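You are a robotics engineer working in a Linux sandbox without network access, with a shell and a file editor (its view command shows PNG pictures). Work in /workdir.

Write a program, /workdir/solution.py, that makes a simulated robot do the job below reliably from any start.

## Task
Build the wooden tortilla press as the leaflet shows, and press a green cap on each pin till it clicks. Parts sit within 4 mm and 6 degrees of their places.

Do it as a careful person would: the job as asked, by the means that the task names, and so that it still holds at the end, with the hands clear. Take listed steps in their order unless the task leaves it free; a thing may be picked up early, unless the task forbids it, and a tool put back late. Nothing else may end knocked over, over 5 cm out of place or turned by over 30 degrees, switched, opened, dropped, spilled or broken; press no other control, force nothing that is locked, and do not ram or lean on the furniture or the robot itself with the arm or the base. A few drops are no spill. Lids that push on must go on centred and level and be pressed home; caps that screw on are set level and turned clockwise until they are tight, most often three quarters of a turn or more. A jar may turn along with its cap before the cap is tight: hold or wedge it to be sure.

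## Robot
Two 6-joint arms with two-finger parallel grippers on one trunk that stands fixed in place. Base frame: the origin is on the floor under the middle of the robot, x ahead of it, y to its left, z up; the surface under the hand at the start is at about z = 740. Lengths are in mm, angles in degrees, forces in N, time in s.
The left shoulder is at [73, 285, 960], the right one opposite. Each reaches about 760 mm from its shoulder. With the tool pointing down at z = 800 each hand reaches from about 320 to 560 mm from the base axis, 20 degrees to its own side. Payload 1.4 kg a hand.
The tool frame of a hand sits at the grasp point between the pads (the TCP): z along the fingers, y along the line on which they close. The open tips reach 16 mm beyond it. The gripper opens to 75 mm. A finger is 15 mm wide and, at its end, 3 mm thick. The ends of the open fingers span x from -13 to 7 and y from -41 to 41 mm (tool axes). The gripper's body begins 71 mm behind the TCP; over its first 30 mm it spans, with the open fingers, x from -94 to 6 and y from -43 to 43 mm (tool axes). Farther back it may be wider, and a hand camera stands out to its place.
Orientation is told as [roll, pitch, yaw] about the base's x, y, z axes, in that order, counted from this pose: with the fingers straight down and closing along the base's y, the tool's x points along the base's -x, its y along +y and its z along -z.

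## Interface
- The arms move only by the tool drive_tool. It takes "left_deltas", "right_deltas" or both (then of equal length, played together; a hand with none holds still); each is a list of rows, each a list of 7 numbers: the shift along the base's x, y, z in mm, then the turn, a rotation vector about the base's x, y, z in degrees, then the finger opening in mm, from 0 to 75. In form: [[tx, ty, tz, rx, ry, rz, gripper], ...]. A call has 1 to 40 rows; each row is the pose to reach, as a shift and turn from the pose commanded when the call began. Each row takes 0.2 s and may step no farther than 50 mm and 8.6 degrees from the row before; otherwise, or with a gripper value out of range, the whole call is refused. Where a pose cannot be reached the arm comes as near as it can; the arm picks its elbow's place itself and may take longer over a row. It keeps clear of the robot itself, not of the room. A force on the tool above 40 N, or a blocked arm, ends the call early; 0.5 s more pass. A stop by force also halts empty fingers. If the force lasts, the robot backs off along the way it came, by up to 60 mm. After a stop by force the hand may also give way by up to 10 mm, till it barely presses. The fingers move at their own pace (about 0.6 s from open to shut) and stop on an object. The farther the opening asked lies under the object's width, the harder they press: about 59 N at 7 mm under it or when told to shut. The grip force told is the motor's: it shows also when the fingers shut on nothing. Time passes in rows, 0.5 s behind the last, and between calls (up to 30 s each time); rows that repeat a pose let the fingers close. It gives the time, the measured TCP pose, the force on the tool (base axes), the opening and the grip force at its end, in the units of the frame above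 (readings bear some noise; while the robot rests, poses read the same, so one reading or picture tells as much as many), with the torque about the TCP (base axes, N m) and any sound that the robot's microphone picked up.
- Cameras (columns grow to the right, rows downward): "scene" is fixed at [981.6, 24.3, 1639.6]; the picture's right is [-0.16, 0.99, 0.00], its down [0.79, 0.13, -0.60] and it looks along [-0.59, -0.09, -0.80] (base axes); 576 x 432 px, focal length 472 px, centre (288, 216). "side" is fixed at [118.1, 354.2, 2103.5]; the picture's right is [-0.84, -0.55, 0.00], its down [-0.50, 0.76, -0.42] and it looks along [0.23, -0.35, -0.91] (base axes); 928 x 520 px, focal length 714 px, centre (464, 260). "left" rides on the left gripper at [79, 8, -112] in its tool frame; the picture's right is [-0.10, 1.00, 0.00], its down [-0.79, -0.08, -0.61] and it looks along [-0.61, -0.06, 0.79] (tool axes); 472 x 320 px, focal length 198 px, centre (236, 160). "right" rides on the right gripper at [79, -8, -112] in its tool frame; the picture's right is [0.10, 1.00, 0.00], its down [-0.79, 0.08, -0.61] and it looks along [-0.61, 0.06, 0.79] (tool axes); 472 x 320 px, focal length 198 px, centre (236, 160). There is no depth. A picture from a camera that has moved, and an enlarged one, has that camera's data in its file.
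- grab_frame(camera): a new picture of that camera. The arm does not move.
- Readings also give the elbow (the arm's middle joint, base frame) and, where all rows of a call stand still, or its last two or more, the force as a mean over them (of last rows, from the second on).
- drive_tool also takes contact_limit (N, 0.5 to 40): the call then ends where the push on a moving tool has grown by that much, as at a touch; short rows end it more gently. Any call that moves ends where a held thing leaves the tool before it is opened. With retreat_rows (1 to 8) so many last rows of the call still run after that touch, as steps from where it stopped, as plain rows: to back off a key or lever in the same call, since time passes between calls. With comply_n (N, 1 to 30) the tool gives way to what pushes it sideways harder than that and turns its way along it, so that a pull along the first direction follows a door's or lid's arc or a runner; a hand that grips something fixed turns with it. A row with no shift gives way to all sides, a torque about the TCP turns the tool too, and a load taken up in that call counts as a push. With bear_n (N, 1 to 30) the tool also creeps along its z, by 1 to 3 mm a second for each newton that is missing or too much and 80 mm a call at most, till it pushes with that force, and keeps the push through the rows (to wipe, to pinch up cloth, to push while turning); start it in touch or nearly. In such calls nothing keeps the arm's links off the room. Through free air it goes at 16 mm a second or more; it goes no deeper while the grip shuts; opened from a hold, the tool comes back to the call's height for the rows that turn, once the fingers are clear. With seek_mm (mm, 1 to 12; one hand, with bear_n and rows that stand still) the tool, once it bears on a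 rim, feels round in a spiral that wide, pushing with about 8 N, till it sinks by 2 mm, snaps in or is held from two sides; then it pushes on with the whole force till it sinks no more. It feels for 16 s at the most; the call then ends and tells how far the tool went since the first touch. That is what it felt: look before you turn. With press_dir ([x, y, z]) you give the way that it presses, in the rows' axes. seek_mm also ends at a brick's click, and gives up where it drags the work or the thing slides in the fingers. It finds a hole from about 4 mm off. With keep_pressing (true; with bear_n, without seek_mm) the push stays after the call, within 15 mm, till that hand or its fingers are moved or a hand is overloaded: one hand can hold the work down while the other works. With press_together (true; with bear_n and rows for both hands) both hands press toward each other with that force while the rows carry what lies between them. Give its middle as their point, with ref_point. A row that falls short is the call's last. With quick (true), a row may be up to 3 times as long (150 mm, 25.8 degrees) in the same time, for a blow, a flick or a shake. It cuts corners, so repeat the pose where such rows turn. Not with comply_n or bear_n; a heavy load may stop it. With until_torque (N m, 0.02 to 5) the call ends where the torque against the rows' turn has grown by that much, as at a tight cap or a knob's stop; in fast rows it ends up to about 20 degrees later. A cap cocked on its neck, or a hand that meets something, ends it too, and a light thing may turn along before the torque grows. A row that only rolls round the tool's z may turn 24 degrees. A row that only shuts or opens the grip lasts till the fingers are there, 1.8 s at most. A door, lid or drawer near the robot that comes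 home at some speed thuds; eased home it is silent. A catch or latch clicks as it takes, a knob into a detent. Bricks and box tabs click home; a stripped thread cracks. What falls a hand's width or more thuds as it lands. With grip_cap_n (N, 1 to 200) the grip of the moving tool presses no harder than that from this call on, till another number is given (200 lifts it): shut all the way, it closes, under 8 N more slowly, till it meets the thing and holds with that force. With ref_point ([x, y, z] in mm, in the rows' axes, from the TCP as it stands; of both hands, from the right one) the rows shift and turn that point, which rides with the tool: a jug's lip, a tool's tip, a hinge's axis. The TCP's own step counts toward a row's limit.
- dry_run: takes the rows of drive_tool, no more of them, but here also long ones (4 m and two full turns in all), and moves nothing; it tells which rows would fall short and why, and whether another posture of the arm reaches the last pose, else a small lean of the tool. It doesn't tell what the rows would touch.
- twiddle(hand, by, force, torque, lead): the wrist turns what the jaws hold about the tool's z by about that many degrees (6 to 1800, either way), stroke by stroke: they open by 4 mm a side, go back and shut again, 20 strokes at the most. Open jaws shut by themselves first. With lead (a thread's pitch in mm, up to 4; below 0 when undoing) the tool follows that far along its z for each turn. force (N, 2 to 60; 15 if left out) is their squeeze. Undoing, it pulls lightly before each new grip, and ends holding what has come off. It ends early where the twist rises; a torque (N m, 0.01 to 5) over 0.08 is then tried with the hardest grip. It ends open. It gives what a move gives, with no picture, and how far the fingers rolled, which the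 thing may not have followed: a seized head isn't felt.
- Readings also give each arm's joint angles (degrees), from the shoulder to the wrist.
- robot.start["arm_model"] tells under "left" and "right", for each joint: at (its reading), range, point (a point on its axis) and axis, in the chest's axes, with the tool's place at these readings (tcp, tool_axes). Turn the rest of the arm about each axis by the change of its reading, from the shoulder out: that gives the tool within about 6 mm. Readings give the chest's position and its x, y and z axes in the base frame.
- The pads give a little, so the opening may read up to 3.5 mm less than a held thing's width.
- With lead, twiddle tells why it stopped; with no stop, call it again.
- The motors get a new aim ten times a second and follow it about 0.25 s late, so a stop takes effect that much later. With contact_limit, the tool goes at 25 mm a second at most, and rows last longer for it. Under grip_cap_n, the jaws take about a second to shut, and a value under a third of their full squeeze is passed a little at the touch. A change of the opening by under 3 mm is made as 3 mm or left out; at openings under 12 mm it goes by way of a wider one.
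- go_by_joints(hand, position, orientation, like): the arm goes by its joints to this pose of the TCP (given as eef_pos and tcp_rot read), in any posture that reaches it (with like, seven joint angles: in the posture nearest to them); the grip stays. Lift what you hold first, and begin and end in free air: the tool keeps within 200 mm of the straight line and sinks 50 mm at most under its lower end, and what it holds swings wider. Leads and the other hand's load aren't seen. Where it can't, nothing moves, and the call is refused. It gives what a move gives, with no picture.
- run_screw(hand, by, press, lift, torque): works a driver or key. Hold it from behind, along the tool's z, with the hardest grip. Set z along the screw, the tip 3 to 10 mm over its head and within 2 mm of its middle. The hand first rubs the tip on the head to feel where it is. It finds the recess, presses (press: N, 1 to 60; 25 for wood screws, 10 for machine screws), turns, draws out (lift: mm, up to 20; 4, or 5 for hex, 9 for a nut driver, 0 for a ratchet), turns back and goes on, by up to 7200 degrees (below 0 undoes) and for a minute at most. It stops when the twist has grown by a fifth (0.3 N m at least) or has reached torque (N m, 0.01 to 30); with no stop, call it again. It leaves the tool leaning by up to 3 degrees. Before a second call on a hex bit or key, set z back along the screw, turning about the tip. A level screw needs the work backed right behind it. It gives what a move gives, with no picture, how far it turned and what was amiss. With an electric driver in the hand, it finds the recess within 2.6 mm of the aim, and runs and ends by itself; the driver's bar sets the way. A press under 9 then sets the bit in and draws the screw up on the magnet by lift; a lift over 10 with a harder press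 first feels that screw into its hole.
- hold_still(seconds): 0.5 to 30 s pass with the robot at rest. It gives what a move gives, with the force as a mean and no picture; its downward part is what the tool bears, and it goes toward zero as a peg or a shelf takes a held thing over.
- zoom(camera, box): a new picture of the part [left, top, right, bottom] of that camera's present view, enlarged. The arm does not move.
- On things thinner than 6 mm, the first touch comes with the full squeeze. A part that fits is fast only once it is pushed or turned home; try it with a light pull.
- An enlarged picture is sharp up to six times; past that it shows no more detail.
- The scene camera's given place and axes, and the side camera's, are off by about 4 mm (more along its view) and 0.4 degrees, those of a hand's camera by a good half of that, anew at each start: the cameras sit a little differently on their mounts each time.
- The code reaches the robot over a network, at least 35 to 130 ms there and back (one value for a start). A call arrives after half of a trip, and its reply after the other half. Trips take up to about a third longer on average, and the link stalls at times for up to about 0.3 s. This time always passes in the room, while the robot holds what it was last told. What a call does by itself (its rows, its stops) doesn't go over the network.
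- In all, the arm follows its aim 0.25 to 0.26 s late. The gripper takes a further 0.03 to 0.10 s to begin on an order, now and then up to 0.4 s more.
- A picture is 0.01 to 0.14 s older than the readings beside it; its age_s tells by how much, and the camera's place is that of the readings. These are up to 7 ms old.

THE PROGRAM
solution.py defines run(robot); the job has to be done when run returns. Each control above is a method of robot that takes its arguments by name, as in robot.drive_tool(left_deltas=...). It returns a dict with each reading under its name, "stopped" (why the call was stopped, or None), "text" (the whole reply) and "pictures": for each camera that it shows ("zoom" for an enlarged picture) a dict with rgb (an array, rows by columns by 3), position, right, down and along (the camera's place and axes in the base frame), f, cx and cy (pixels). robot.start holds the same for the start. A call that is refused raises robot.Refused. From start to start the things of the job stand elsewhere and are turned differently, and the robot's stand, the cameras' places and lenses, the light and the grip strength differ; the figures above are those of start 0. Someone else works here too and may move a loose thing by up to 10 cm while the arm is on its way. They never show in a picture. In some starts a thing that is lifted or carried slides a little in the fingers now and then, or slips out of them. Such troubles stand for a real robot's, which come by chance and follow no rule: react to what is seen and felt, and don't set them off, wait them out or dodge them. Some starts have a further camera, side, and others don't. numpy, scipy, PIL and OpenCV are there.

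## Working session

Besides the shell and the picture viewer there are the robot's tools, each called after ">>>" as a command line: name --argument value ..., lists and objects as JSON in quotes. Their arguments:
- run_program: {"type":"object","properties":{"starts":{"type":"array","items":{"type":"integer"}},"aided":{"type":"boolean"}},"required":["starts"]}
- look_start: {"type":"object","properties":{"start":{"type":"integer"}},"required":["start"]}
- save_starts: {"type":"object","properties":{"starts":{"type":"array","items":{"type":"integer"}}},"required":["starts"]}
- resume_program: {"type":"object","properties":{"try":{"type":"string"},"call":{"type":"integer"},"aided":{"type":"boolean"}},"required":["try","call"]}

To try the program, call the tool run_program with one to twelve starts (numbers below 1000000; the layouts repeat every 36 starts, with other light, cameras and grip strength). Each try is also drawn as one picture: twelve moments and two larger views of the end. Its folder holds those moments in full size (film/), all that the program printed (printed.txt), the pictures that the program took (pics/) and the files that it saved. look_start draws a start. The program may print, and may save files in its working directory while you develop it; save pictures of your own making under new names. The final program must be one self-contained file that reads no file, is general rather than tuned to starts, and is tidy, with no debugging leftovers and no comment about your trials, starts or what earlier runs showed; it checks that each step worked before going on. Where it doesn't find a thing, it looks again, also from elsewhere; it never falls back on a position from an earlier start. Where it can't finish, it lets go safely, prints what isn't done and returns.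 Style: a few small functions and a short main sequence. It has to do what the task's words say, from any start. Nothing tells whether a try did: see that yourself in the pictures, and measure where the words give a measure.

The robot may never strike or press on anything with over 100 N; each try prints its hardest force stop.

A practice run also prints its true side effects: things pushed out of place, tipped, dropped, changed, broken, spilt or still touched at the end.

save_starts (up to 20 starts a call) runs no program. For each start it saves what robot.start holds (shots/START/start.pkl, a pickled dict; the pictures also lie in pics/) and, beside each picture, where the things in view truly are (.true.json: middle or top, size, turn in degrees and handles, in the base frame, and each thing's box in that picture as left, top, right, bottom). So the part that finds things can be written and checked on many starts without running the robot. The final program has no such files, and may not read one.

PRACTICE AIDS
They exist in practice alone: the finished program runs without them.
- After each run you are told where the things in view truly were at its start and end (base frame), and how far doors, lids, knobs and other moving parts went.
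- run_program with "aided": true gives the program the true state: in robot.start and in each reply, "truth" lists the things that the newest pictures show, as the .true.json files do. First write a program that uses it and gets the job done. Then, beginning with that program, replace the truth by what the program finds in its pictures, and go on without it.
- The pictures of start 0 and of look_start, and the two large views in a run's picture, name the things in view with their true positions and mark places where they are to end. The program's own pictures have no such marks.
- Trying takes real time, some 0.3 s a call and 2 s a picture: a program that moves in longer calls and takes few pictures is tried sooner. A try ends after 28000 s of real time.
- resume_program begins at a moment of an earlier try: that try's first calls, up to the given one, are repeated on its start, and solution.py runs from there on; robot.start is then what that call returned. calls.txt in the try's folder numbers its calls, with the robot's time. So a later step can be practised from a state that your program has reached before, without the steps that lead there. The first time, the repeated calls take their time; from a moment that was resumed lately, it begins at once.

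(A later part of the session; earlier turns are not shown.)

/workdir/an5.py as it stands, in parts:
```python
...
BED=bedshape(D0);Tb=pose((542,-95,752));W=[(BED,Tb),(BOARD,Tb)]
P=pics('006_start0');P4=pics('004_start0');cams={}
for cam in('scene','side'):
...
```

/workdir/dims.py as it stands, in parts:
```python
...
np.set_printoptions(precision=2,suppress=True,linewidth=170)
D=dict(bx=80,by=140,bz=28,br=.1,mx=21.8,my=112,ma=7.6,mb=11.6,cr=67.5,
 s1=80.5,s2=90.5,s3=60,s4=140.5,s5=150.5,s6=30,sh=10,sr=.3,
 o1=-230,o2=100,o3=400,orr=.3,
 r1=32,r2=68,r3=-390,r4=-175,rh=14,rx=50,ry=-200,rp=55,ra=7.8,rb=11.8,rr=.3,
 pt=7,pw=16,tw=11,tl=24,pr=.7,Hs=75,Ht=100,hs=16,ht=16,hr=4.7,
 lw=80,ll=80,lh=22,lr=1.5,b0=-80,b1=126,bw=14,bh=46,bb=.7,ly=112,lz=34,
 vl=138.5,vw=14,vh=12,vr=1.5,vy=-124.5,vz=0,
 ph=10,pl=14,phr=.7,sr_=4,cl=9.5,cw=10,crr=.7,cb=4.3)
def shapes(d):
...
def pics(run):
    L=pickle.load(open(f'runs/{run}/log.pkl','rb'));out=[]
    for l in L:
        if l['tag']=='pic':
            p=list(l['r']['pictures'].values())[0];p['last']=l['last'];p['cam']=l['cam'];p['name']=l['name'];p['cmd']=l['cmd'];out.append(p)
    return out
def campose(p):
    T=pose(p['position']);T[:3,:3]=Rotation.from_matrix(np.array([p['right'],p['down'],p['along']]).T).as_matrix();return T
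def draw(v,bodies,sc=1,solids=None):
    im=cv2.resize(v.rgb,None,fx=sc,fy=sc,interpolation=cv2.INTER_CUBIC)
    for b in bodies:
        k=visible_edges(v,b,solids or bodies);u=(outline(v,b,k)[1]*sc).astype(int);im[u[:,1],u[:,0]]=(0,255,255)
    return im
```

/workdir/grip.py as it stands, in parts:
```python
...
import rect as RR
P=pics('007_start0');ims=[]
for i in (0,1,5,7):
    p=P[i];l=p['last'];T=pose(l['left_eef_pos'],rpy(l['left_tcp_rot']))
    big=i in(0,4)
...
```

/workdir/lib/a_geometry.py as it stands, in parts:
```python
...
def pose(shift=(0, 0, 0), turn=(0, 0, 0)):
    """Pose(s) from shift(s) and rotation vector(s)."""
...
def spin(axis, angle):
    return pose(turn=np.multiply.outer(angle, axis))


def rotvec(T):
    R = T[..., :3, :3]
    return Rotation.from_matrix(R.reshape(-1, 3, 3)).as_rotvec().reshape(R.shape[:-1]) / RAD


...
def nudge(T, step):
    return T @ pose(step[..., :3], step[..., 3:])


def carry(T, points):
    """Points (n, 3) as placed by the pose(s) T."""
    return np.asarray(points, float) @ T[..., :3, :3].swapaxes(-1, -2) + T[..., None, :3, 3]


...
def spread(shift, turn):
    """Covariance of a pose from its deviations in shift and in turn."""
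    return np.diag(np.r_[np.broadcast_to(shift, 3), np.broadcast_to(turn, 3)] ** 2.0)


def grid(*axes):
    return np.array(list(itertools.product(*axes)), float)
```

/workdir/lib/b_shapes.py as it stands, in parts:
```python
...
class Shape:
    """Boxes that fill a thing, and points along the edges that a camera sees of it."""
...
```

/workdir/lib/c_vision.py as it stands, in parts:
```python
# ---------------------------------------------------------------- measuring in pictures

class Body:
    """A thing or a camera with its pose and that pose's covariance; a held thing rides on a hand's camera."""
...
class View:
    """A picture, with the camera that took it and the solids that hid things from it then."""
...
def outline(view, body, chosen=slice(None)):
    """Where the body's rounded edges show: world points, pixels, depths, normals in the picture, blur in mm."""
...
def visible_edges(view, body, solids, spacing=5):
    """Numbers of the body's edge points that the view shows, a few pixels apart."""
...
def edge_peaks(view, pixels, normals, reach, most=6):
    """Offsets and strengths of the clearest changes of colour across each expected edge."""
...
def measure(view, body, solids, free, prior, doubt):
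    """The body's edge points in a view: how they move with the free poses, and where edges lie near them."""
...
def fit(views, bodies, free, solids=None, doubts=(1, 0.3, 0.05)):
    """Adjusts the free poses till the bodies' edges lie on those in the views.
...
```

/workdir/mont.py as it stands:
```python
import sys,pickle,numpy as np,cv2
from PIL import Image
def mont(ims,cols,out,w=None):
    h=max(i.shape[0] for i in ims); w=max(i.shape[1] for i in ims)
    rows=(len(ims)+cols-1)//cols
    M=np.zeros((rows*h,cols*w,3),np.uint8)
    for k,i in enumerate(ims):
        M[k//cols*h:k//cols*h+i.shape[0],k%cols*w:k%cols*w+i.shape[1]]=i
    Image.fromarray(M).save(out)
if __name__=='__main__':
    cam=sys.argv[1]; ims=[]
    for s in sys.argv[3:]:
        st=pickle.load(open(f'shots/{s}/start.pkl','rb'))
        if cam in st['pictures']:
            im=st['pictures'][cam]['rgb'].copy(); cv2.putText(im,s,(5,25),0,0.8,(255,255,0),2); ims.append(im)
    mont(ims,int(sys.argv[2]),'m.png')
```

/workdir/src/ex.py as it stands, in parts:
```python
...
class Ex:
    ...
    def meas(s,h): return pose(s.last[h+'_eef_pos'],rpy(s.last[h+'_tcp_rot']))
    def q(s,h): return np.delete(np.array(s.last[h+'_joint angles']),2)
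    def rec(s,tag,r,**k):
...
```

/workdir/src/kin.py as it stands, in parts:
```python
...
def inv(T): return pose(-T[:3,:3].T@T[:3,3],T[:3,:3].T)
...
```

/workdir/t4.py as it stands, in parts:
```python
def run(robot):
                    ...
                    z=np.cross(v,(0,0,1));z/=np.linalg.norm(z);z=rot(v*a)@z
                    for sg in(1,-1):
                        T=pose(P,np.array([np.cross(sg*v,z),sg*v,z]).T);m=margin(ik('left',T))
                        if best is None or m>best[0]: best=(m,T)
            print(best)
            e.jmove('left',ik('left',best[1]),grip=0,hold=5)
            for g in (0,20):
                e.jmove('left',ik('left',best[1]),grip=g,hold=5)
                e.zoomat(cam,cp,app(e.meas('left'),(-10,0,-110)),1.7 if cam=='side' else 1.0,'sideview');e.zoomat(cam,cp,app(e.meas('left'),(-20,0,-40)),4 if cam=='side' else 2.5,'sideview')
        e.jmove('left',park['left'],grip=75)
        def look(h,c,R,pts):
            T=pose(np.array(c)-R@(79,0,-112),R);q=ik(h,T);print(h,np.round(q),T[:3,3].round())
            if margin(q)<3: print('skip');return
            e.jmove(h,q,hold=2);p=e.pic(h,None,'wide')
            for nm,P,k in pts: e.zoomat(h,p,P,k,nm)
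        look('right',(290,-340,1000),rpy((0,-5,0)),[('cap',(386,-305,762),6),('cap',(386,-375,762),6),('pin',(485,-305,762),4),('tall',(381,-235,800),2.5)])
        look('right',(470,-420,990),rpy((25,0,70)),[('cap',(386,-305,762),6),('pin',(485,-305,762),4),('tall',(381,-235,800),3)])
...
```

```bash
cd /workdir && cat > lib/d_arm.py <<'EOF'
# ---------------------------------------------------------------- the arms

LOWER = np.array([-148, -88, 2, -88, 2, -118.])
UPPER = np.array([173, 118, 175, 88, 178, 118.])
FRICTION = np.array([0.3, 1.1, 1.0, 0.7, 0.7, 0.7])
WRIST_TO_TOOL = pose((44, 0, 166.3))
MASSES = ((1, 0, 132, 1.47), (2, -50, 120, 0.98), (3, 0, 55, 0.47), (4, 0, 5, 0.4), (5, 0, 80, 0.7))
LINK_SHAPES = {1: Shape([((-45, -50, -40), (45, 50, 305))]), 2: Shape([((-100, -45, -35), (35, 45, 280))]),
               3: Shape([((-70, -38, 35), (70, 38, 108)), ((-35, -45, -35), (35, 45, 40))])}
OFFSET, DRIFT, SAG, PLAY, BASE, MOUNT = (slice(k, k + 6) for k in range(0, 36, 6))
DOUBTS = np.r_[1, 1, 1, 3, 3, 3, [0.08] * 6, 0.1, 0.2, 0.2, 0.5, 0.5, 0.5, [0.08] * 6,
               8, 5, 5, 0.7, 0.7, 0.7, 2.5, 2.5, 2.5, 0.3, 0.3, 0.3]


def gripper_shape(width):
    boxes = [((-96, -52, -86), (9, 52, -58)), ((-92, -30, -140), (-14, 30, -86)),
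             ((-14, -14, -126), (78, 14, -108)), ((76, -20, -130), (105, 20, -100))]
    for back, front in itertools.pairwise((-58, -46, -37, -28, -20, -12, -6, 0, 6, 12, 17)):
        heel = np.interp(back, (-51, -37, -22, 0, 16), (-93, -55, -40, -20, -7))
        thickness = np.interp(back, (-55, 0, 16), (27, 7, 3))
        boxes += [((heel, y, back), (7, y + thickness, front)) for y in (width / 2, -width / 2 - thickness)]
    return Shape(boxes)


def picture_pose(picture):
    axes = np.array([picture['right'], picture['down'], picture['along']]).T
    return pose(picture['position'], rotvec(axes))


def leverage(T, frame, shift=np.zeros(3), turn=np.zeros(3)):
    """How the pose T moves, in its own axes, when a frame that carries it shifts and turns in that frame's axes."""
    D = inv(T) @ frame
    shift, turn = D[:3, :3] @ shift, D[:3, :3] @ turn
    return np.r_[shift + np.cross(D[:3, 3], turn) * RAD, turn]


class Arm:
    """One arm: its kinematics, and a running estimate of how far it truly is from what its motors read."""

    def __init__(self, name, start):
        self.name, self.sign = name, 1 if name == 'right' else -1
        self.stand = pose((60, -300 * self.sign, 960))
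        self.axes = (self.sign * Z, Y, Y, Y, self.sign * X, self.sign * Z)
        self.errors, self.cov = np.zeros(36), np.diag(DOUBTS ** 2)
        self.mount = inv(self.told_pose(start)) @ picture_pose(start['pictures'][name])
        self.camera = Body(name)
        self.q = self.aim = np.delete(start[name + '_joint angles'], 2)
        self.lean, self.grip, self.held = np.zeros(6), start[name + '_width'], None
        self.read(start)

    def told_pose(self, reply):
        T = pose(reply[self.name + '_eef_pos'])
        T[:3, :3] = Rotation.from_euler('xyz', reply[self.name + '_tcp_rot'], degrees=True).as_matrix() * (-1, 1, -1)
        return T

    def frames(self, q, stand):
        """The frames of the six joints and of the tool."""
        shifts = ((0, 0, 0), (20, 0, 0), (0, 0, 264), (-60, 0, 245), (0, 0, 74), (0, 0, 0))
        angles = np.moveaxis(q - (0, 0, 0, 0, 90, 0), -1, 0)
        steps = [pose(shift, np.multiply.outer(angle, axis)) for shift, angle, axis in zip(shifts, angles, self.axes)]
        return list(itertools.accumulate([stand, *steps, WRIST_TO_TOOL], np.matmul))[1:]

    def ideal_tool(self, q):
        return self.frames(q, self.stand)[-1]

    def weight_torques(self, q):
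        frames, torques = self.frames(q, self.stand), np.zeros(np.shape(q))
        for link, x, z, mass in MASSES:
            centre = carry(frames[link], [(x, 0, z)])[..., 0, :]
            for k in range(1, link + 1):
                moment = np.cross(centre - frames[k][..., :3, 3], -0.00981 * mass * Z)
                torques[..., k] += np.sum(moment * (frames[k][..., :3, :3] @ self.axes[k]), -1)
        return torques

    def bend(self, q):
        """True joint angles less the read ones."""
        e = self.errors
        return e[OFFSET] + e[DRIFT] + e[SAG] * self.weight_torques(q) + e[PLAY] * self.lean

    def true_frames(self, q):
        return self.frames(q + self.bend(q), nudge(self.stand, self.errors[BASE]))

    def jacobian(self, frames, T):
        return np.array([leverage(T, frame, turn=axis) for frame, axis in zip(frames, self.axes)]).T

    def solve(self, T):
        """Joint readings at which the tool truly stands at the pose(s) T; NaN where it cannot."""
        W = inv(nudge(self.stand, self.errors[BASE])) @ T @ inv(WRIST_TO_TOOL)
        x, y, z = np.moveaxis(W[..., :3, 3], -1, 0)
        swing = np.arctan2(y, x)
        M = spin(Z, -swing / RAD) @ W
        pitch = np.arctan2(M[..., 0, 2], M[..., 2, 2]) % (2 * np.pi)
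        out, up, forearm = np.hypot(x, y) - 20 - 74 * np.sin(pitch), z - 74 * np.cos(pitch), np.hypot(60, 245)
        cosine = (out ** 2 + up ** 2 - 264 ** 2 - forearm ** 2) / (2 * 264 * forearm)
        fold = np.arccos(np.clip(cosine, -1, 1))
        shoulder = np.arctan2(out, up) - np.arctan2(forearm * np.sin(fold), 264 + forearm * cosine)
        elbow = fold + np.arctan2(60, 245)
        q = np.stack([self.sign * swing, shoulder, elbow, pitch - shoulder - elbow,
                      np.pi / 2 - self.sign * np.arcsin(np.clip(M[..., 1, 2], -1, 1)),
                      self.sign * np.arctan2(M[..., 1, 0], M[..., 1, 1])], -1) / RAD
        return np.where(np.abs(cosine)[..., None] < 1, q - self.bend(q), np.nan)

    def read(self, reply):
        """Takes in a reply's readings; the tool's read pose refines the rounded joint angles."""
        q = np.delete(reply[self.name + '_joint angles'], 2)
        frames = self.frames(q, self.stand)
        rows = np.vstack([np.eye(6), self.jacobian(frames, frames[-1]) * np.repeat([[0.4], [1]], 3, 0)])
        miss = gap(frames[-1], self.told_pose(reply)) * np.repeat([0.4, 1], 3)
        q = q + np.linalg.lstsq(rows, np.r_[np.zeros(6), miss], rcond=None)[0]
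        keep = np.ones(36)
        keep[DRIFT] = np.exp(-norm(q - self.q) / 25)
        self.errors, self.cov = self.errors * keep, self.cov * np.outer(keep, keep) + np.diag(DOUBTS ** 2 * (1 - keep ** 2))
        self.lean = np.where(np.abs(q - self.q) > 0.15, np.sign(q - self.q), self.lean)
        self.q, self.width = q, reply[self.name + '_width']
        self.predict()

    def predict(self):
        frames = self.true_frames(self.q)
        self.tool = frames[-1]
        self.expected = self.camera.local = nudge(self.tool @ self.mount, self.errors[MOUNT])
        J, stand = self.jacobian(frames, self.expected), nudge(self.stand, self.errors[BASE])
        base = np.array([leverage(self.expected, stand, unit6[:3], unit6[3:]) for unit6 in np.eye(6)]).T
        self.slopes = np.hstack([J, J, J * self.weight_torques(self.q), J * self.lean, base, np.eye(6)])
        self.camera.cov = self.slopes @ self.cov @ self.slopes.T + spread(0.1, 0.02)

    def learn(self):
        """Passes what the pictures told of the camera's pose on to the estimate of the errors."""
        before = self.slopes @ self.cov @ self.slopes.T + spread(0.1, 0.02)
        gain = self.cov @ self.slopes.T @ inv(before)
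        self.errors = self.errors + gain @ gap(self.expected, self.camera.local)
        self.cov = self.cov - gain @ (before - self.camera.cov) @ gain.T
        self.predict()

    def solids(self, q=None, width=None):
        frames = self.true_frames(self.q if q is None else q)
        hand = Body(self.name, gripper_shape(self.width if width is None else width), frames[-1])
        return [hand] + [Body(self.name, shape, frames[k]) for k, shape in LINK_SHAPES.items()]


EOF
cat >> lib/c_vision.py <<'EOF'
# ---------------------------------------------------------------- searching in pictures

def edge_maps(view, blur):
    """For eight directions, how clearly an edge of that direction passes near each pixel."""
    logs = np.log(view.image + 12)
    grey = logs.mean(-1, keepdims=True)
    logs = np.dstack([grey, (logs - grey) * 1.7])
    dx, dy = cv2.Sobel(logs, -1, 1, 0) / 4, cv2.Sobel(logs, -1, 0, 1) / 4
    xx, xy, yy = (np.sum(a * b, -1) for a, b in ((dx, dx), (dx, dy), (dy, dy)))
    maps = []
    for angle in np.arange(8) * np.pi / 8:
        lead = np.maximum((xx - yy) * np.cos(2 * angle) + 2 * xy * np.sin(2 * angle), 0) / np.sqrt(xx + yy + 1e-6)
        clear = cv2.dilate(np.float32(lead / (lead + 0.1)), np.ones((2 * blur - 1,) * 2))
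        maps.append(cv2.GaussianBlur(clear, (0, 0), 0.7 * blur))
    return np.array(maps)


def swivel(view, bodies):
    """Turns the view's camera, within its doubt, to where the bodies' edges agree best with the picture."""
    found = [outline(view, body, visible_edges(view, body, bodies, 12)) for body in bodies]
    points, normals = (np.vstack([f[k] for f in found]) for k in (0, 3))
    if len(points) < 20:
        return
    local = carry(inv(view.camera.T), points)
    span = 2.5 * np.sqrt(np.diag(view.camera.cov)[3:] + np.diag(view.camera.cov)[:3].max() / (np.median(local[:, 2]) * RAD) ** 2)
    pitch = 2.5 / view.f / RAD
    turns = grid(*(np.arange(-np.ceil(s / p), np.ceil(s / p) + 1) * p for s, p in zip(span, (pitch, pitch, 2.5 * pitch))))
    seen = np.float32(local) @ np.float32(pose(turn=turns)[:, :3, :3])
    pixels = np.clip(view.f * seen[..., :2] / seen[..., 2:] + view.centre, 0, view.size - 1).astype(int)
    direction = np.round(np.arctan2(normals[:, 1], normals[:, 0]) * 8 / np.pi).astype(int) % 8
    scores = edge_maps(view, 2)[direction, pixels[..., 1], pixels[..., 0]].mean(1)
    view.camera.local = view.camera.local @ pose(turn=turns[scores.argmax()])


EOF
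cat >> dims.py <<'EOF'
exec(open('lib/d_arm.py').read())
EOF
cat > cal_test.py <<'EOF'
from dims import *
import time
def calibrate(s,bed,verbose=True):
    S=shapes(D);st=pickle.load(open(f'shots/{s}/start.pkl','rb'))
    arms={h:Arm(h,st) for h in('left','right')};W=[Body(n,S[n],pose(bed)) for n in('bed','board')]
    P=pics(f'006_start{s}');i=0
    while i<len(P):
        p=P[i]
        if p['cam'] not in arms: i+=1;continue
        a=arms[p['cam']];a.read(p['last']);t=time.time()
        vs=[View(q,a.camera,a.solids()[:1]) for q in P[i:i+2]];i+=2
        if np.sqrt(np.diag(a.camera.cov))[3:].max()>0.8:
            swivel(vs[0],W);a.camera.cov=spread(12,1.5);fit(vs[:1],W,[a.camera]);a.camera.cov=spread(3,.5);r=fit(vs,W,[a.camera],doubts=(.5,.1))
            c=a.camera.cov;a.camera.cov=inv(inv(c)+inv(a.slopes@a.cov@a.slopes.T))
        else: r=fit(vs,W,[a.camera])
        g=gap(a.expected,a.camera.local);pr=np.sqrt(np.diag(a.slopes@a.cov@a.slopes.T));po=np.sqrt(np.diag(a.camera.cov))
        q=sum(m*n for m,n in r.values())/sum(n for m,n in r.values())
        if q>.5:a.learn()
        if verbose: print(a.name[0],'gap',g,'prior',pr,'post',po,round(q,2),round(time.time()-t,2))
    return arms
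if __name__=='__main__':
    arms=calibrate(0,(542,-95,752))
    for a in arms.values(): print(a.errors.reshape(6,6));print(np.sqrt(np.diag(a.cov)).reshape(6,6))
EOF
python3 cal_test.py | cut -c1-190 | awk 'NR<=12 || (NR>20 && NR<36) || NR>52'
```

```text
l gap [ 9.18 -2.94  0.18  1.03 -2.34 -0.65] prior [13.93 15.42 13.13  3.48  3.02  3.93] post [0.45 0.4  0.28 0.05 0.05 0.07] 0.82 0.29
l gap [ 3.68 -0.08 -0.01  0.23 -0.22  0.16] prior [2.28 2.69 1.78 0.38 0.3  0.3 ] post [0.23 0.21 0.13 0.04 0.04 0.04] 0.79 0.05
l gap [ 0.92 -2.38 -0.97 -0.02 -0.53  0.31] prior [1.17 1.84 1.58 0.34 0.23 0.26] post [0.27 0.27 0.11 0.04 0.05 0.04] 0.79 0.05
l gap [ 0.27 -0.44  0.57  0.02  0.17 -0.1 ] prior [1.2  1.26 1.2  0.27 0.15 0.18] post [0.35 0.38 0.19 0.06 0.05 0.03] 0.78 0.06
l gap [-0.6   0.54 -0.02 -0.02  0.11  0.21] prior [1.27 1.24 0.66 0.22 0.19 0.19] post [0.26 0.33 0.24 0.05 0.04 0.05] 0.8 0.05
l gap [-0.28  0.26 -0.32 -0.04 -0.11 -0.02] prior [0.8  0.94 1.01 0.21 0.16 0.13] post [0.69 0.63 0.82 0.1  0.08 0.1 ] 0.8 0.04
l gap [-2.01 -0.36 -1.36  0.32 -0.04  0.11] prior [1.34 1.21 1.23 0.23 0.23 0.21] post [0.36 0.48 0.2  0.08 0.05 0.03] 0.81 0.05
l gap [ 1.12  1.08 -1.   -0.24 -0.   -0.06] prior [0.78 1.11 0.96 0.19 0.14 0.16] post [0.3  0.38 0.16 0.06 0.04 0.03] 0.79 0.05
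l gap [-0.74  0.22 -0.2  -0.08 -0.1   0.2 ] prior [0.74 0.84 0.55 0.16 0.15 0.15] post [0.31 0.35 0.14 0.05 0.04 0.04] 0.81 0.05
l gap [-0.74  0.82  0.55  0.1  -0.17 -0.05] prior [0.66 0.68 0.72 0.15 0.13 0.14] post [0.31 0.3  0.16 0.04 0.04 0.05] 0.8 0.04
l gap [-1.04  0.33 -0.68 -0.17 -0.23 -0.05] prior [0.71 0.85 0.57 0.16 0.13 0.13] post [0.25 0.24 0.13 0.04 0.04 0.03] 0.82 0.05
l gap [-0.38 -0.85 -0.87  0.1  -0.13  0.05] prior [0.64 0.88 0.63 0.15 0.14 0.13] post [0.22 0.27 0.13 0.05 0.04 0.03] 0.78 0.05
l gap [ 0.1  -0.25  0.5  -0.17 -0.07  0.  ] prior [0.6  0.74 0.59 0.14 0.12 0.12] post [0.22 0.22 0.14 0.03 0.04 0.05] 0.73 0.04
l gap [-0.52 -0.57  0.83 -0.07  0.09  0.06] prior [0.49 0.72 0.72 0.13 0.14 0.12] post [0.23 0.28 0.17 0.06 0.04 0.03] 0.76 0.05
l gap [ 0.4  -0.46 -1.2  -0.02 -0.17  0.11] prior [0.56 0.72 0.77 0.11 0.14 0.14] post [0.22 0.33 0.18 0.07 0.05 0.04] 0.84 0.04
l gap [ 0.19 -0.14 -0.07  0.03  0.1   0.01] prior [0.41 0.72 0.44 0.18 0.12 0.1 ] post [0.24 0.3  0.21 0.04 0.03 0.03] 0.78 0.04
l gap [-0.43 -0.51  0.36  0.03 -0.01 -0.11] prior [0.51 0.62 0.45 0.15 0.13 0.1 ] post [0.21 0.26 0.19 0.04 0.04 0.03] 0.78 0.04
l gap [-0.71  0.57  0.06 -0.   -0.05 -0.01] prior [0.64 0.75 0.61 0.11 0.11 0.18] post [0.26 0.24 0.23 0.03 0.04 0.04] 0.81 0.04
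r gap [ 0.42  1.52 -4.38 -1.9  -0.49  1.75] prior [14.36 12.49 12.08  3.1   2.78  4.2 ] post [0.45 0.96 0.64 0.21 0.07 0.07] 0.78 0.22
r gap [ 3.08 -3.32  1.39  0.56  0.16 -0.07] prior [6.87 5.26 5.18 1.15 0.49 1.24] post [0.46 0.55 0.22 0.07 0.06 0.03] 0.79 0.09
r gap [-0.76 -0.02  0.87  0.02 -0.2   0.15] prior [2.76 2.38 2.52 0.31 0.3  0.32] post [0.43 0.56 0.17 0.09 0.06 0.05] 0.82 0.05
r gap [-0.14  0.54  3.37  0.36  0.27  0.76] prior [1.26 1.19 0.93 0.23 0.16 0.26] post [0.22 0.3  0.17 0.05 0.04 0.05] 0.82 0.04
r gap [-1.3   1.2   2.35  0.04 -0.24  0.31] prior [1.46 1.22 1.2  0.21 0.23 0.23] post [0.42 0.4  0.16 0.08 0.08 0.05] 0.76 0.04
r gap [-0.69 -0.63 -1.04  0.17  0.14  0.07] prior [0.74 0.91 0.77 0.29 0.16 0.14] post [0.32 0.33 0.18 0.05 0.05 0.02] 0.75 0.04
r gap [-0.09 -0.19  0.63 -0.06  0.06 -0.02] prior [0.98 0.87 0.7  0.16 0.15 0.21] post [0.26 0.31 0.18 0.05 0.04 0.05] 0.81 0.04
r gap [-0.6  -1.18 -2.04 -0.01 -0.29  0.18] prior [0.66 0.72 0.78 0.12 0.13 0.16] post [0.22 0.32 0.21 0.05 0.04 0.05] 0.78 0.04
r gap [ 0.68  0.13  0.56 -0.06 -0.1   0.19] prior [0.66 0.78 0.77 0.13 0.13 0.19] post [0.25 0.32 0.14 0.05 0.04 0.04] 0.74 0.04
[[-0.21 -0.4   0.02  2.68 -1.73 -2.22]
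 [ 0.03 -0.08  0.03  0.06 -0.01 -0.01]
 [ 0.    0.04  0.05 -0.01  0.42 -0.  ]
 [-0.1  -0.06 -0.03 -0.05 -0.13 -0.08]
 [10.89  0.82 -2.51  0.39 -0.48  0.1 ]
 [ 2.7  -0.69  2.37 -0.05 -0.01 -0.07]]
[[0.57 0.24 0.57 0.15 0.07 0.29]
 [0.04 0.06 0.06 0.07 0.06 0.06]
 [0.1  0.01 0.1  0.13 0.25 0.5 ]
 [0.02 0.02 0.02 0.02 0.03 0.02]
 [0.51 0.43 1.   0.1  0.12 0.57]
 [0.64 0.42 0.4  0.04 0.18 0.23]]
[[-0.46 -0.24 -0.28  0.14 -2.38  1.72]
 [ 0.01 -0.   -0.    0.01 -0.04  0.02]
 [ 0.    0.02  0.01  0.23  0.05  0.  ]
 [-0.06  0.08  0.01 -0.08 -0.06  0.  ]
 [-0.51 -2.87 -1.51 -0.38 -0.05 -0.23]
 [-2.2   3.1  -0.21  0.12  0.14  0.19]]
[[0.58 0.25 0.6  0.2  0.07 0.3 ]
 [0.08 0.08 0.08 0.08 0.06 0.08]
 [0.1  0.02 0.1  0.14 0.26 0.5 ]
 [0.02 0.03 0.03 0.04 0.03 0.03]
 [0.62 0.51 1.39 0.08 0.13 0.57]
 [0.64 0.63 0.47 0.05 0.18 0.23]]
```

```bash
cd /workdir && cat > dimfit.py <<'EOF'
from cal_test import *
from scipy.optimize import least_squares
arms=calibrate(0,(542,-95,752),False)
S=shapes(D);B=pose((542,-95,752))
def P_(p,yaw): return pose(p,(0,0,yaw))
def lidpose(c,yaw): return P_(c,yaw)@pose((0,-23,0))
parts=[('bed',B),('board',B),('short',P_((323,-274,789.5),-169+90)),('short',P_((625,-337,789.5),4)),('tall',P_((381,-235,802),6)),('tall',P_((625,-265,802),0)),
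 ('lid',lidpose((545,231,752),95)),('lever',P_((387,-24,764),0)),('pin',P_((485,-305,762),0)),('pin',P_((485,-375,762),0)),('cap',P_((386,-305,762),0)),('cap',P_((386,-375,762),0))]
W=[Body(n,S[n],T,spread((1,1,.02),(.01,.01,1.5))) for n,T in parts]
W[1].cov=spread((.3,.3,.01),(.01,.01,.05))
for b in W[8:10]: b.cov=spread(.5,(.5,1,.5))
fixed={};views=[]
for run in ('006_start0','004_start0','007_start0','008_start0'):
    cam=None
    for i,p in enumerate(pics(run)):
        if p['name'] in('sideview','leaflet') or (run=='004_start0' and 28<=i<34): continue
        for a in arms.values(): a.read(p['last'])
        if p['cam'] in arms:
            a=arms[p['cam']]
            if p['f']<200: cam=Body(f'{run}.{i}',None,a.camera.local,a.camera.cov*4)
            v=View(p,cam,a.solids()[:1]+arms['left' if a.name=='right' else 'right'].solids())
        else:
            c=fixed.setdefault(p['cam'],Body(p['cam'],None,campose(p),spread(5,.4)));v=View(p,c,[s for a in arms.values() for s in a.solids()])
        v.tag=f'{run[:3]}.{i}';views.append(v)
cams=list(dict.fromkeys(v.camera for v in views))
for c in cams:
    vs=[v for v in views if v.camera is c]
    if c.name in fixed:
        v=min(vs,key=lambda v:v.f);swivel(v,W[:2]);c.cov=spread(5,.4);fit([v],W[:2],[c],W)
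        c.cov=spread(3,.2)
    fit(vs,W[:2],[c],W);c.cov=c.cov*4+spread(.3,.05)
c0=[b.cov for b in W]
fit(views,W[2:],W[2:],W)
def setdims(d):
    S=shapes(d)
    for b in W: b.shape=S[b.name]
keys=[k for k in D if k not in('bx','bz')]
for rnd in range(4):
    free=W[1:]+cams
    for b,c in zip(W,c0): b.cov=c
    for c in cams: c.cov=spread(3,.5)
    prior=block_diag(*[b.cov for b in free]);rows=[];H=np.zeros((len(prior)+len(keys),)*2);g=np.zeros(len(H));res=[]
    S0=shapes(D);Sd=[shapes({**D,k:D[k]+0.01}) for k in keys]
    dep={n:[j for j,s in enumerate(Sd) if len(s[n].edges)==len(S0[n].edges) and any(not(np.allclose(a[0],b[0],atol=1e-5,rtol=0) and np.allclose(a[1],b[1],atol=1e-5,rtol=0) and a[3]==b[3]) for a,b in zip(s[n].edges,S0[n].edges))] for n in S0}
    def resample(n,s):
        o=S0[n];E=o.edges;A=np.array([e[0] for e in E])[o.edge];Bq=np.array([e[1] for e in E])[o.edge];t=norm(o.points-A,axis=1)/norm(Bq-A,axis=1)
        A=np.array([e[0] for e in s.edges])[o.edge];Bq=np.array([e[1] for e in s.edges])[o.edge];import copy;c=copy.copy(o);c.points=A+t[:,None]*(Bq-A);c.radius=np.array([e[3] for e in s.edges])[o.edge];return c
    RS={n:{j:resample(n,Sd[j][n]) for j in dep[n]} for n in S0};st={}
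    for v in views:
        for b in W:
            m=measure(v,b,W,free,prior*0,0)
            if not m: continue
            J,off,stg,noise,_,wt=m;k=visible_edges(v,b,W);_,u,z,n,_,_=outline(v,b,k);Jd=np.zeros((len(k),len(keys)))
            for j,s in RS[b.name].items(): Jd[:,j]=((outline(v,Body('',s,b.T),k)[1]-u)*n).sum(1)/0.01
            sg=np.hypot(noise,[1.2,.6,.3,0][rnd]*v.f/z);off,stg=edge_peaks(v,u,n,int(np.clip(3*np.median(sg),3,30)))
            w=stg*np.exp(-.5*(off/sg[:,None])**2);w/=w.sum(1,keepdims=True)+.08;a=w.sum(1);t=(w*off).sum(1)/np.maximum(a,1e-9)
            J=np.c_[J,Jd];tr=a*wt/noise**2;H+=(J.T*tr)@J;g+=J.T@(tr*t);st.setdefault(b.name,[]).append(np.c_[a,t*z/v.f,t/noise,np.full(len(a),v.f>300)])
    H+=block_diag(inv(prior),np.eye(len(keys))/4);x=np.linalg.solve(H,g);sd=np.sqrt(np.diag(inv(H)))[len(prior):]
    for b,dx in zip(free,x[:len(prior)].reshape(-1,6)): b.local=nudge(b.local,dx)
    for k,dx in zip(keys,x[len(prior):]): D[k]=max(D[k]+dx,0.01) if k in('br','sr','orr','rr','pr','lr','bb','vr','phr','crr') else D[k]+dx
    setdims(D)
print(' '.join(f'{k}={D[k]:.2f}±{s:.2f}' for k,s in zip(keys,sd)))
for n,r in st.items(): r=np.vstack(r);print(n,len(r),r[:,0].mean().round(2),np.sqrt((r[:,0]*r[:,2]**2).sum()/r[:,0].sum()).round(2),end='; ')
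for b in W: print(b.name,b.T[:3,3],rotvec(b.T))
print(fixed['scene'].T[:3,3],fixed['side'].T[:3,3])
T={v.tag:v for v in views};mont([draw(T[t],W,2 if T[t].size[0]<500 else 1)[:640,:944] for t in sys.argv[1:]],2,'m.png')
EOF
time python3 dimfit.py 007.9 007.11 007.14 007.19 008.1 008.8
```

```text
by=140.04±0.04 br=1.36±0.08 mx=21.80±0.02 my=111.91±0.04 ma=7.24±0.02 mb=11.27±0.02 cr=68.00±0.02 s1=80.91±0.05 s2=90.74±0.06 s3=59.79±0.05 s4=140.90±0.06 s5=150.68±0.06 s6=29.82±0.06 sh=9.39±0.06 sr=0.01±0.15 o1=-229.93±0.10 o2=99.64±0.09 o3=399.56±0.16 orr=1.02±0.16 r1=28.51±0.09 r2=65.62±0.12 r3=-391.20±0.20 r4=-174.98±0.10 rh=12.92±0.06 rx=47.50±0.06 ry=-200.25±0.08 rp=55.08±0.03 ra=7.26±0.03 rb=11.81±0.03 rr=0.94±0.29 pt=6.99±0.02 pw=15.91±0.02 tw=10.79±0.02 tl=23.64±0.07 pr=1.17±0.06 Hs=74.64±0.06 Ht=99.96±0.06 hs=17.60±0.06 ht=17.58±0.05 hr=4.59±0.02 lw=79.88±0.06 ll=80.03±0.13 lh=20.60±0.11 lr=3.53±0.33 b0=-78.35±0.14 b1=126.44±0.11 bw=13.82±0.04 bh=45.31±0.09 bb=0.01±0.17 ly=112.06±0.14 lz=33.36±0.14 vl=138.19±0.06 vw=14.01±0.02 vh=12.05±0.07 vr=2.20±0.13 vy=-123.32±0.08 vz=0.88±0.08 ph=10.17±0.03 pl=15.62±0.10 phr=1.27±0.15 sr_=3.75±0.02 cl=9.62±0.03 cw=10.18±0.02 crr=1.44±0.11 cb=4.36±0.05
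bed 33500 0.84 0.5; board 23227 0.77 0.74; short 6062 0.77 0.68; tall 11166 0.78 0.67; lid 7177 0.77 0.65; lever 11029 0.85 0.52; pin 7127 0.75 0.7; cap 4212 0.77 0.71; bed [542. -95. 752.] [0. 0. 0.]
board [541.98 -94.9  751.98] [ 0.05 -0.04  0.01]
short [ 323.11 -273.99  789.59] [ -0.03   0.01 -79.99]
short [ 624.78 -337.16  789.51] [-0.04  0.01  3.94]
tall [ 380.99 -235.04  802.2 ] [-0.03 -0.02  6.4 ]
tall [ 624.94 -265.04  802.18] [-0.03 -0.01  0.32]
lid [567.82 233.1  751.9 ] [ 0.03  0.02 94.81]
lever [386.91 -23.58 763.98] [0.02 0.   0.07]
pin [ 485.04 -304.71  762.03] [-0.72 -0.18  0.27]
pin [ 485.03 -374.69  761.91] [-0.44 -0.3   0.4 ]
cap [ 386.23 -304.77  761.99] [ 0.    0.   -0.21]
cap [ 386.07 -374.72  761.97] [ 0.   -0.   -0.08]
[ 981.67   24.42 1641.16] [ 102.15  350.67 2099.05]
real	1m4.753s
user	1m44.093s
sys	0m0.830s
```

View /workdir/m.png

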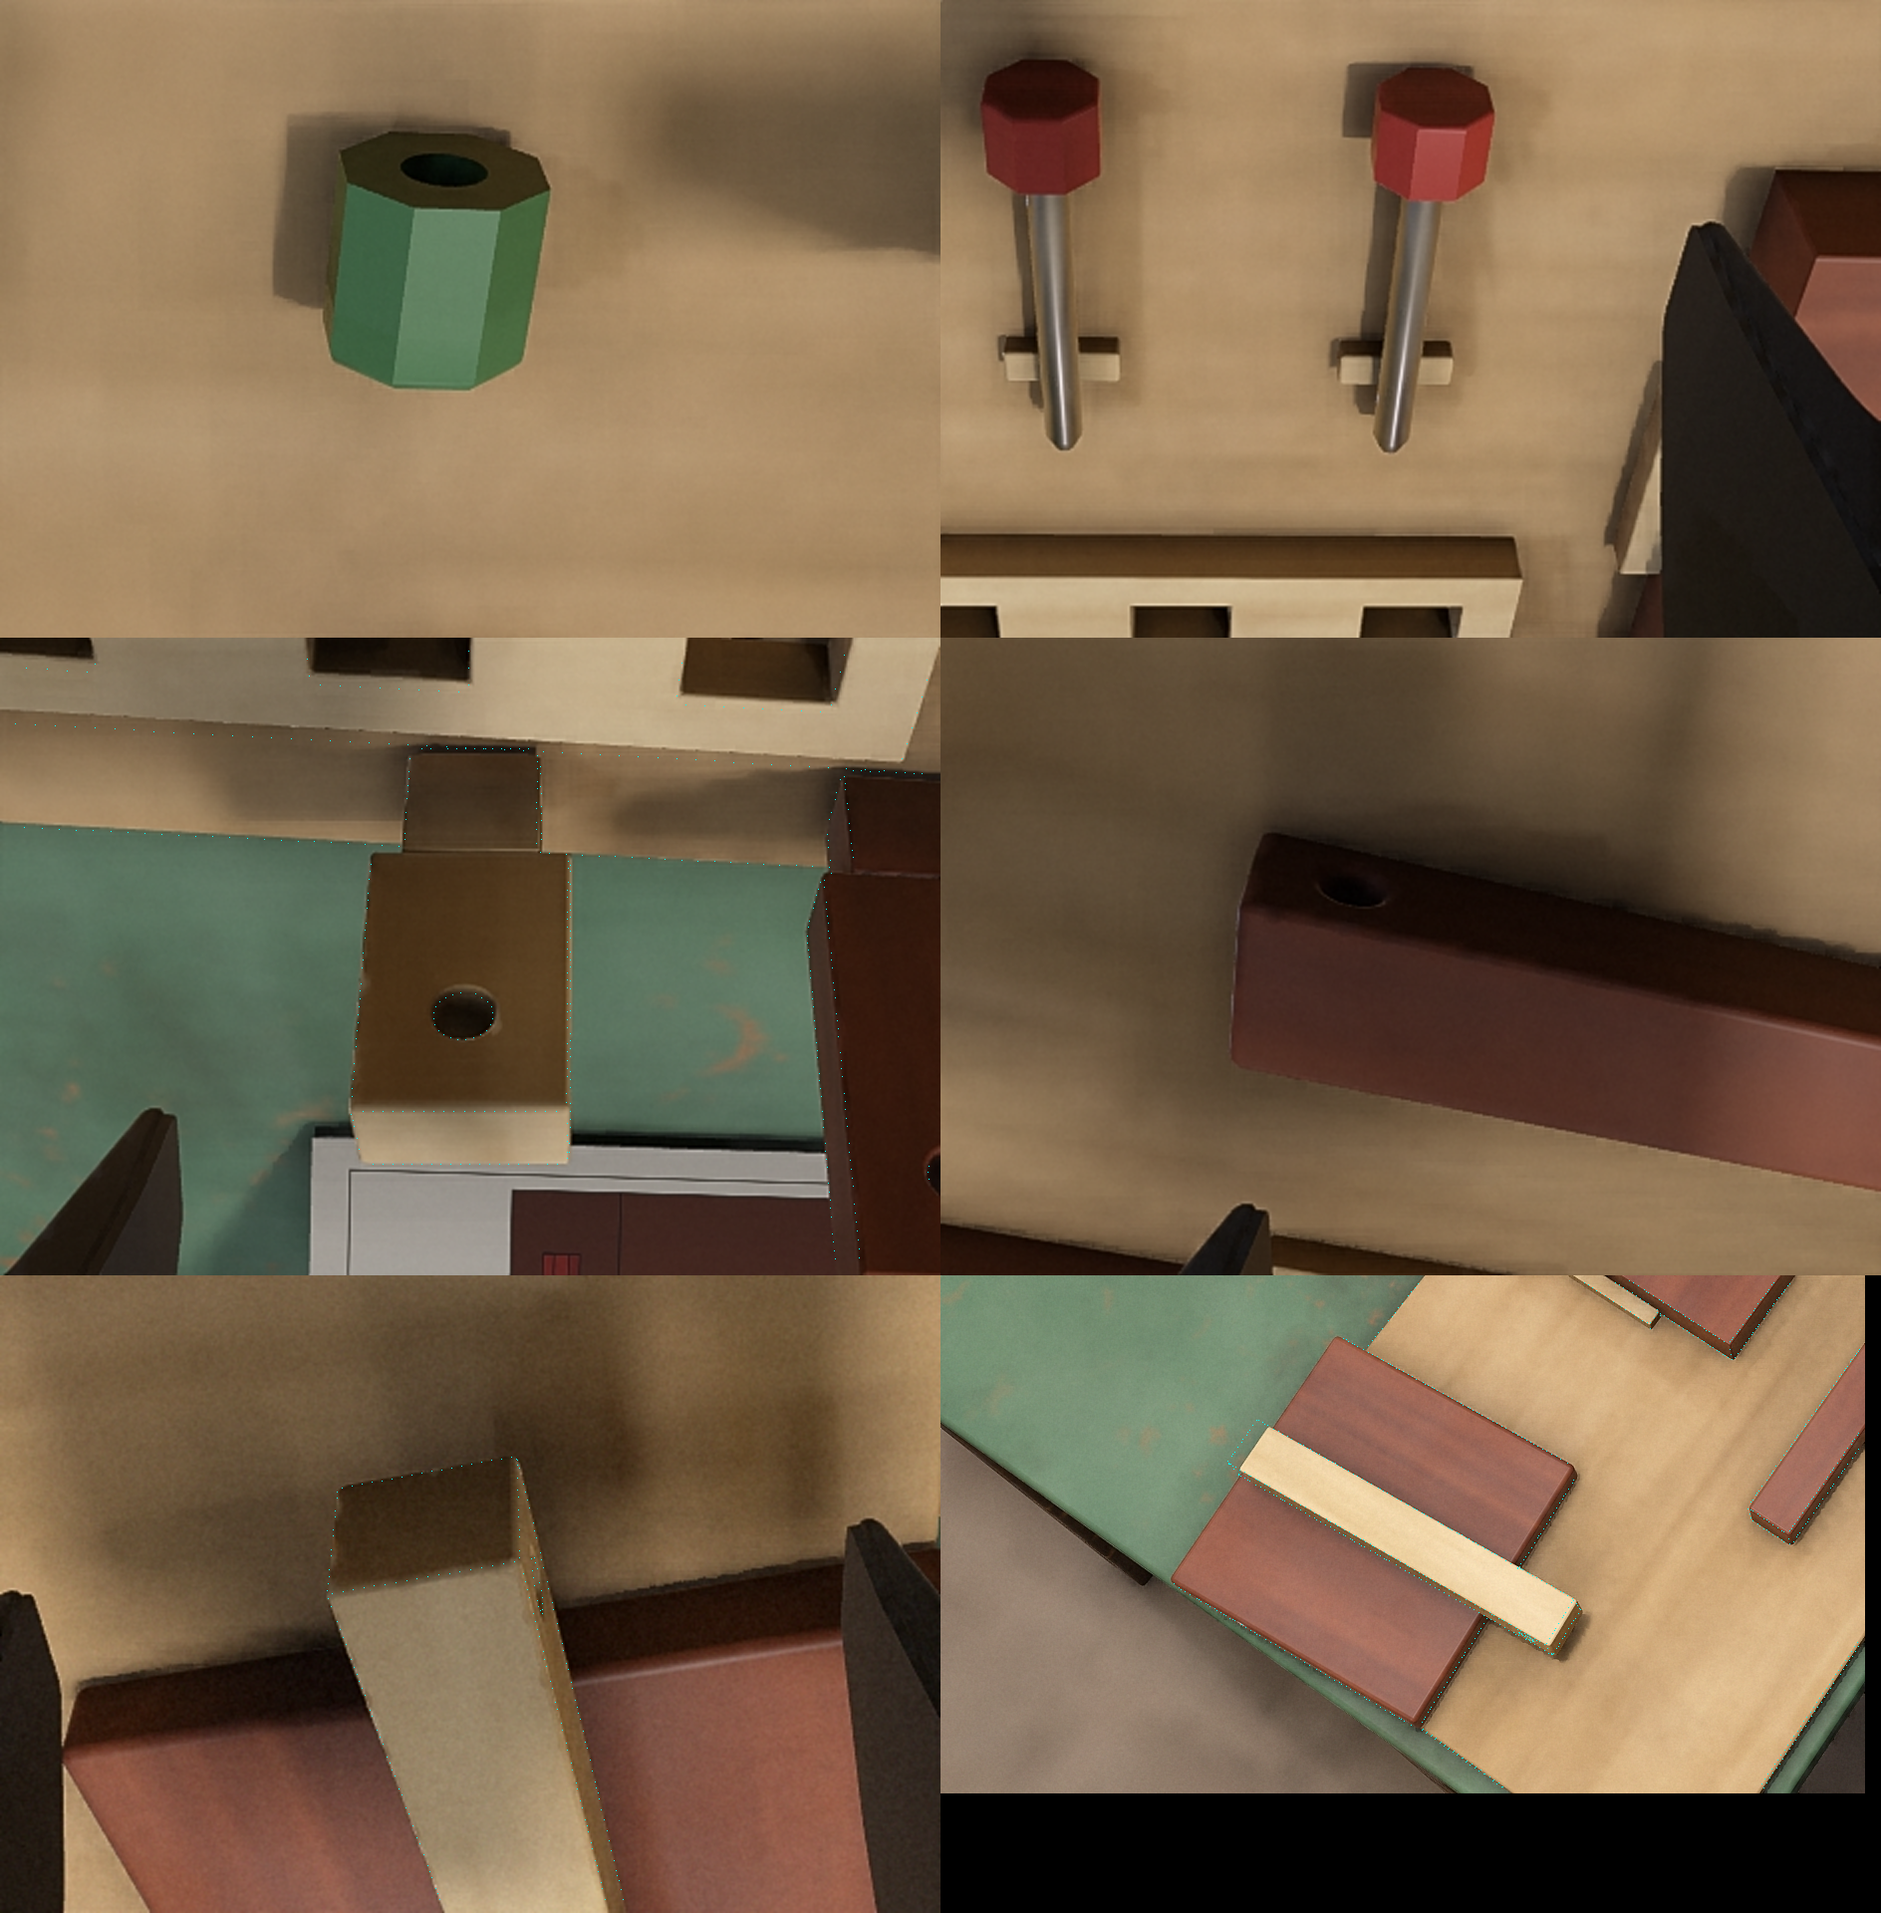

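```bash
cd /workdir && python3 - <<'EOF'
import re
s=open('lib/d_arm.py').read()
s=s.replace('''    boxes = [((-96, -52, -86), (9, 52, -58)), ((-92, -30, -140), (-14, 30, -86)),
             ((-14, -14, -126), (78, 14, -108)), ((76, -20, -130), (105, 20, -100))]
''','''    boxes = [((-96, -52, -86), (9, 52, -58)), ((-92, -30, -140), (-14, 30, -86))]
''')
s=s.replace('''               3: Shape([((-70, -38, 35), (70, 38, 108)), ((-35, -45, -35), (35, 45, 40))])}''','''               3: Shape([((-70, -38, 35), (70, 38, 108)), ((-35, -45, -35), (35, 45, 40))]),
               6: Shape([((-14, -14, -126), (78, 14, -108)), ((76, -20, -130), (105, 20, -100))])}''')
open('lib/d_arm.py','w').write(s)
s=open('dims.py').read()
s=s.replace("r1=32,r2=68,r3=-390,r4=-175,rh=14,rx=50","r1=30,r2=66,r3=-390,r4=-175,rh=14,rx=48").replace("b0=-80","b0=-74").replace("ma=7.6,mb=11.6,cr=67.5","ma=7.3,mb=11.3,cr=68").replace("hs=16,ht=16","hs=17.5,ht=17.5").replace("pl=14","pl=16").replace("vy=-124.5","vy=-123.5")
open('dims.py','w').write(s)
EOF
time python3 dimfit.py 007.9 007.11 007.16 007.19 008.2 004.12 | cut -c1-1200; python3 -c "
import cv2;im=cv2.imread('m.png');cv2.imwrite('m.png',cv2.resize(cv2.dilate(im,None) if 0 else im,None,fx=.8,fy=.8,interpolation=cv2.INTER_AREA))"
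```

```text
by=140.23±0.04 br=1.25±0.07 mx=21.81±0.02 my=112.09±0.04 ma=7.30±0.02 mb=11.27±0.02 cr=68.08±0.02 s1=81.13±0.05 s2=90.89±0.05 s3=59.85±0.05 s4=141.24±0.06 s5=150.88±0.06 s6=29.80±0.05 sh=9.39±0.05 sr=0.01±0.13 o1=-230.13±0.09 o2=99.79±0.08 o3=400.22±0.14 orr=1.10±0.14 r1=26.97±0.06 r2=63.16±0.08 r3=-390.71±0.16 r4=-175.33±0.08 rh=13.62±0.04 rx=45.07±0.05 ry=-200.24±0.07 rp=55.09±0.03 ra=7.76±0.02 rb=11.81±0.02 rr=0.36±0.18 pt=6.91±0.01 pw=15.82±0.02 tw=10.71±0.02 tl=23.69±0.06 pr=0.67±0.05 Hs=74.54±0.05 Ht=99.80±0.04 hs=17.45±0.05 ht=17.62±0.04 hr=4.71±0.01 lw=79.99±0.06 ll=80.01±0.12 lh=20.78±0.09 lr=3.95±0.29 b0=-71.76±0.09 b1=126.76±0.10 bw=13.85±0.03 bh=45.90±0.07 bb=0.04±0.16 ly=112.20±0.11 lz=33.64±0.10 vl=138.53±0.06 vw=14.06±0.02 vh=12.13±0.06 vr=2.31±0.12 vy=-123.54±0.07 vz=0.93±0.07 ph=10.16±0.02 pl=16.04±0.08 phr=1.32±0.12 sr_=3.76±0.02 cl=9.31±0.02 cw=10.12±0.02 crr=0.64±0.08 cb=4.38±0.03
bed 45081 0.85 0.42; board 28969 0.85 0.54; short 8074 0.83 0.61; tall 14824 0.81 0.62; lid 9203 0.83 0.54; lever 13976 0.87 0.42; pin 8686 0.79 0.66; cap 5742 0.8 0.67; bed [542. -95. 752.] [0. 0. 0.]
board [542.04 -94.9  751.98] [ 0.03 -0.03  0.03]
short [ 322.88 -274.4   789.6 ] [ -0.03  -0.01 -79.96]
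short [ 625.23 -337.25  789.63] [-0.05  0.02  4.03]
tall [ 380.92 -235.34  802.36] [-0.07 -0.03  6.24]
tall [ 625.29 -265.21  802.31] [-0.04 -0.02 -0.16]
lid [567.83 233.41 751.87] [ 0.03 -0.02 94.73]
lever [386.82 -23.47 763.95] [0.05 0.   0.03]
pin [ 484.98 -305.09  761.95] [-0.55  0.    0.16]
pin [ 485.08 -375.22  761.82] [-1.17  0.13  0.14]
cap [ 386.1  -305.27  761.92] [0.   0.   0.09]
cap [ 386.15 -375.32  761.94] [-0.    0.   -0.21]
[ 982.35   25.13 1642.39] [ 118.49  354.05 2105.58]
real	1m12.620s
user	1m58.276s
sys	0m0.801s
```

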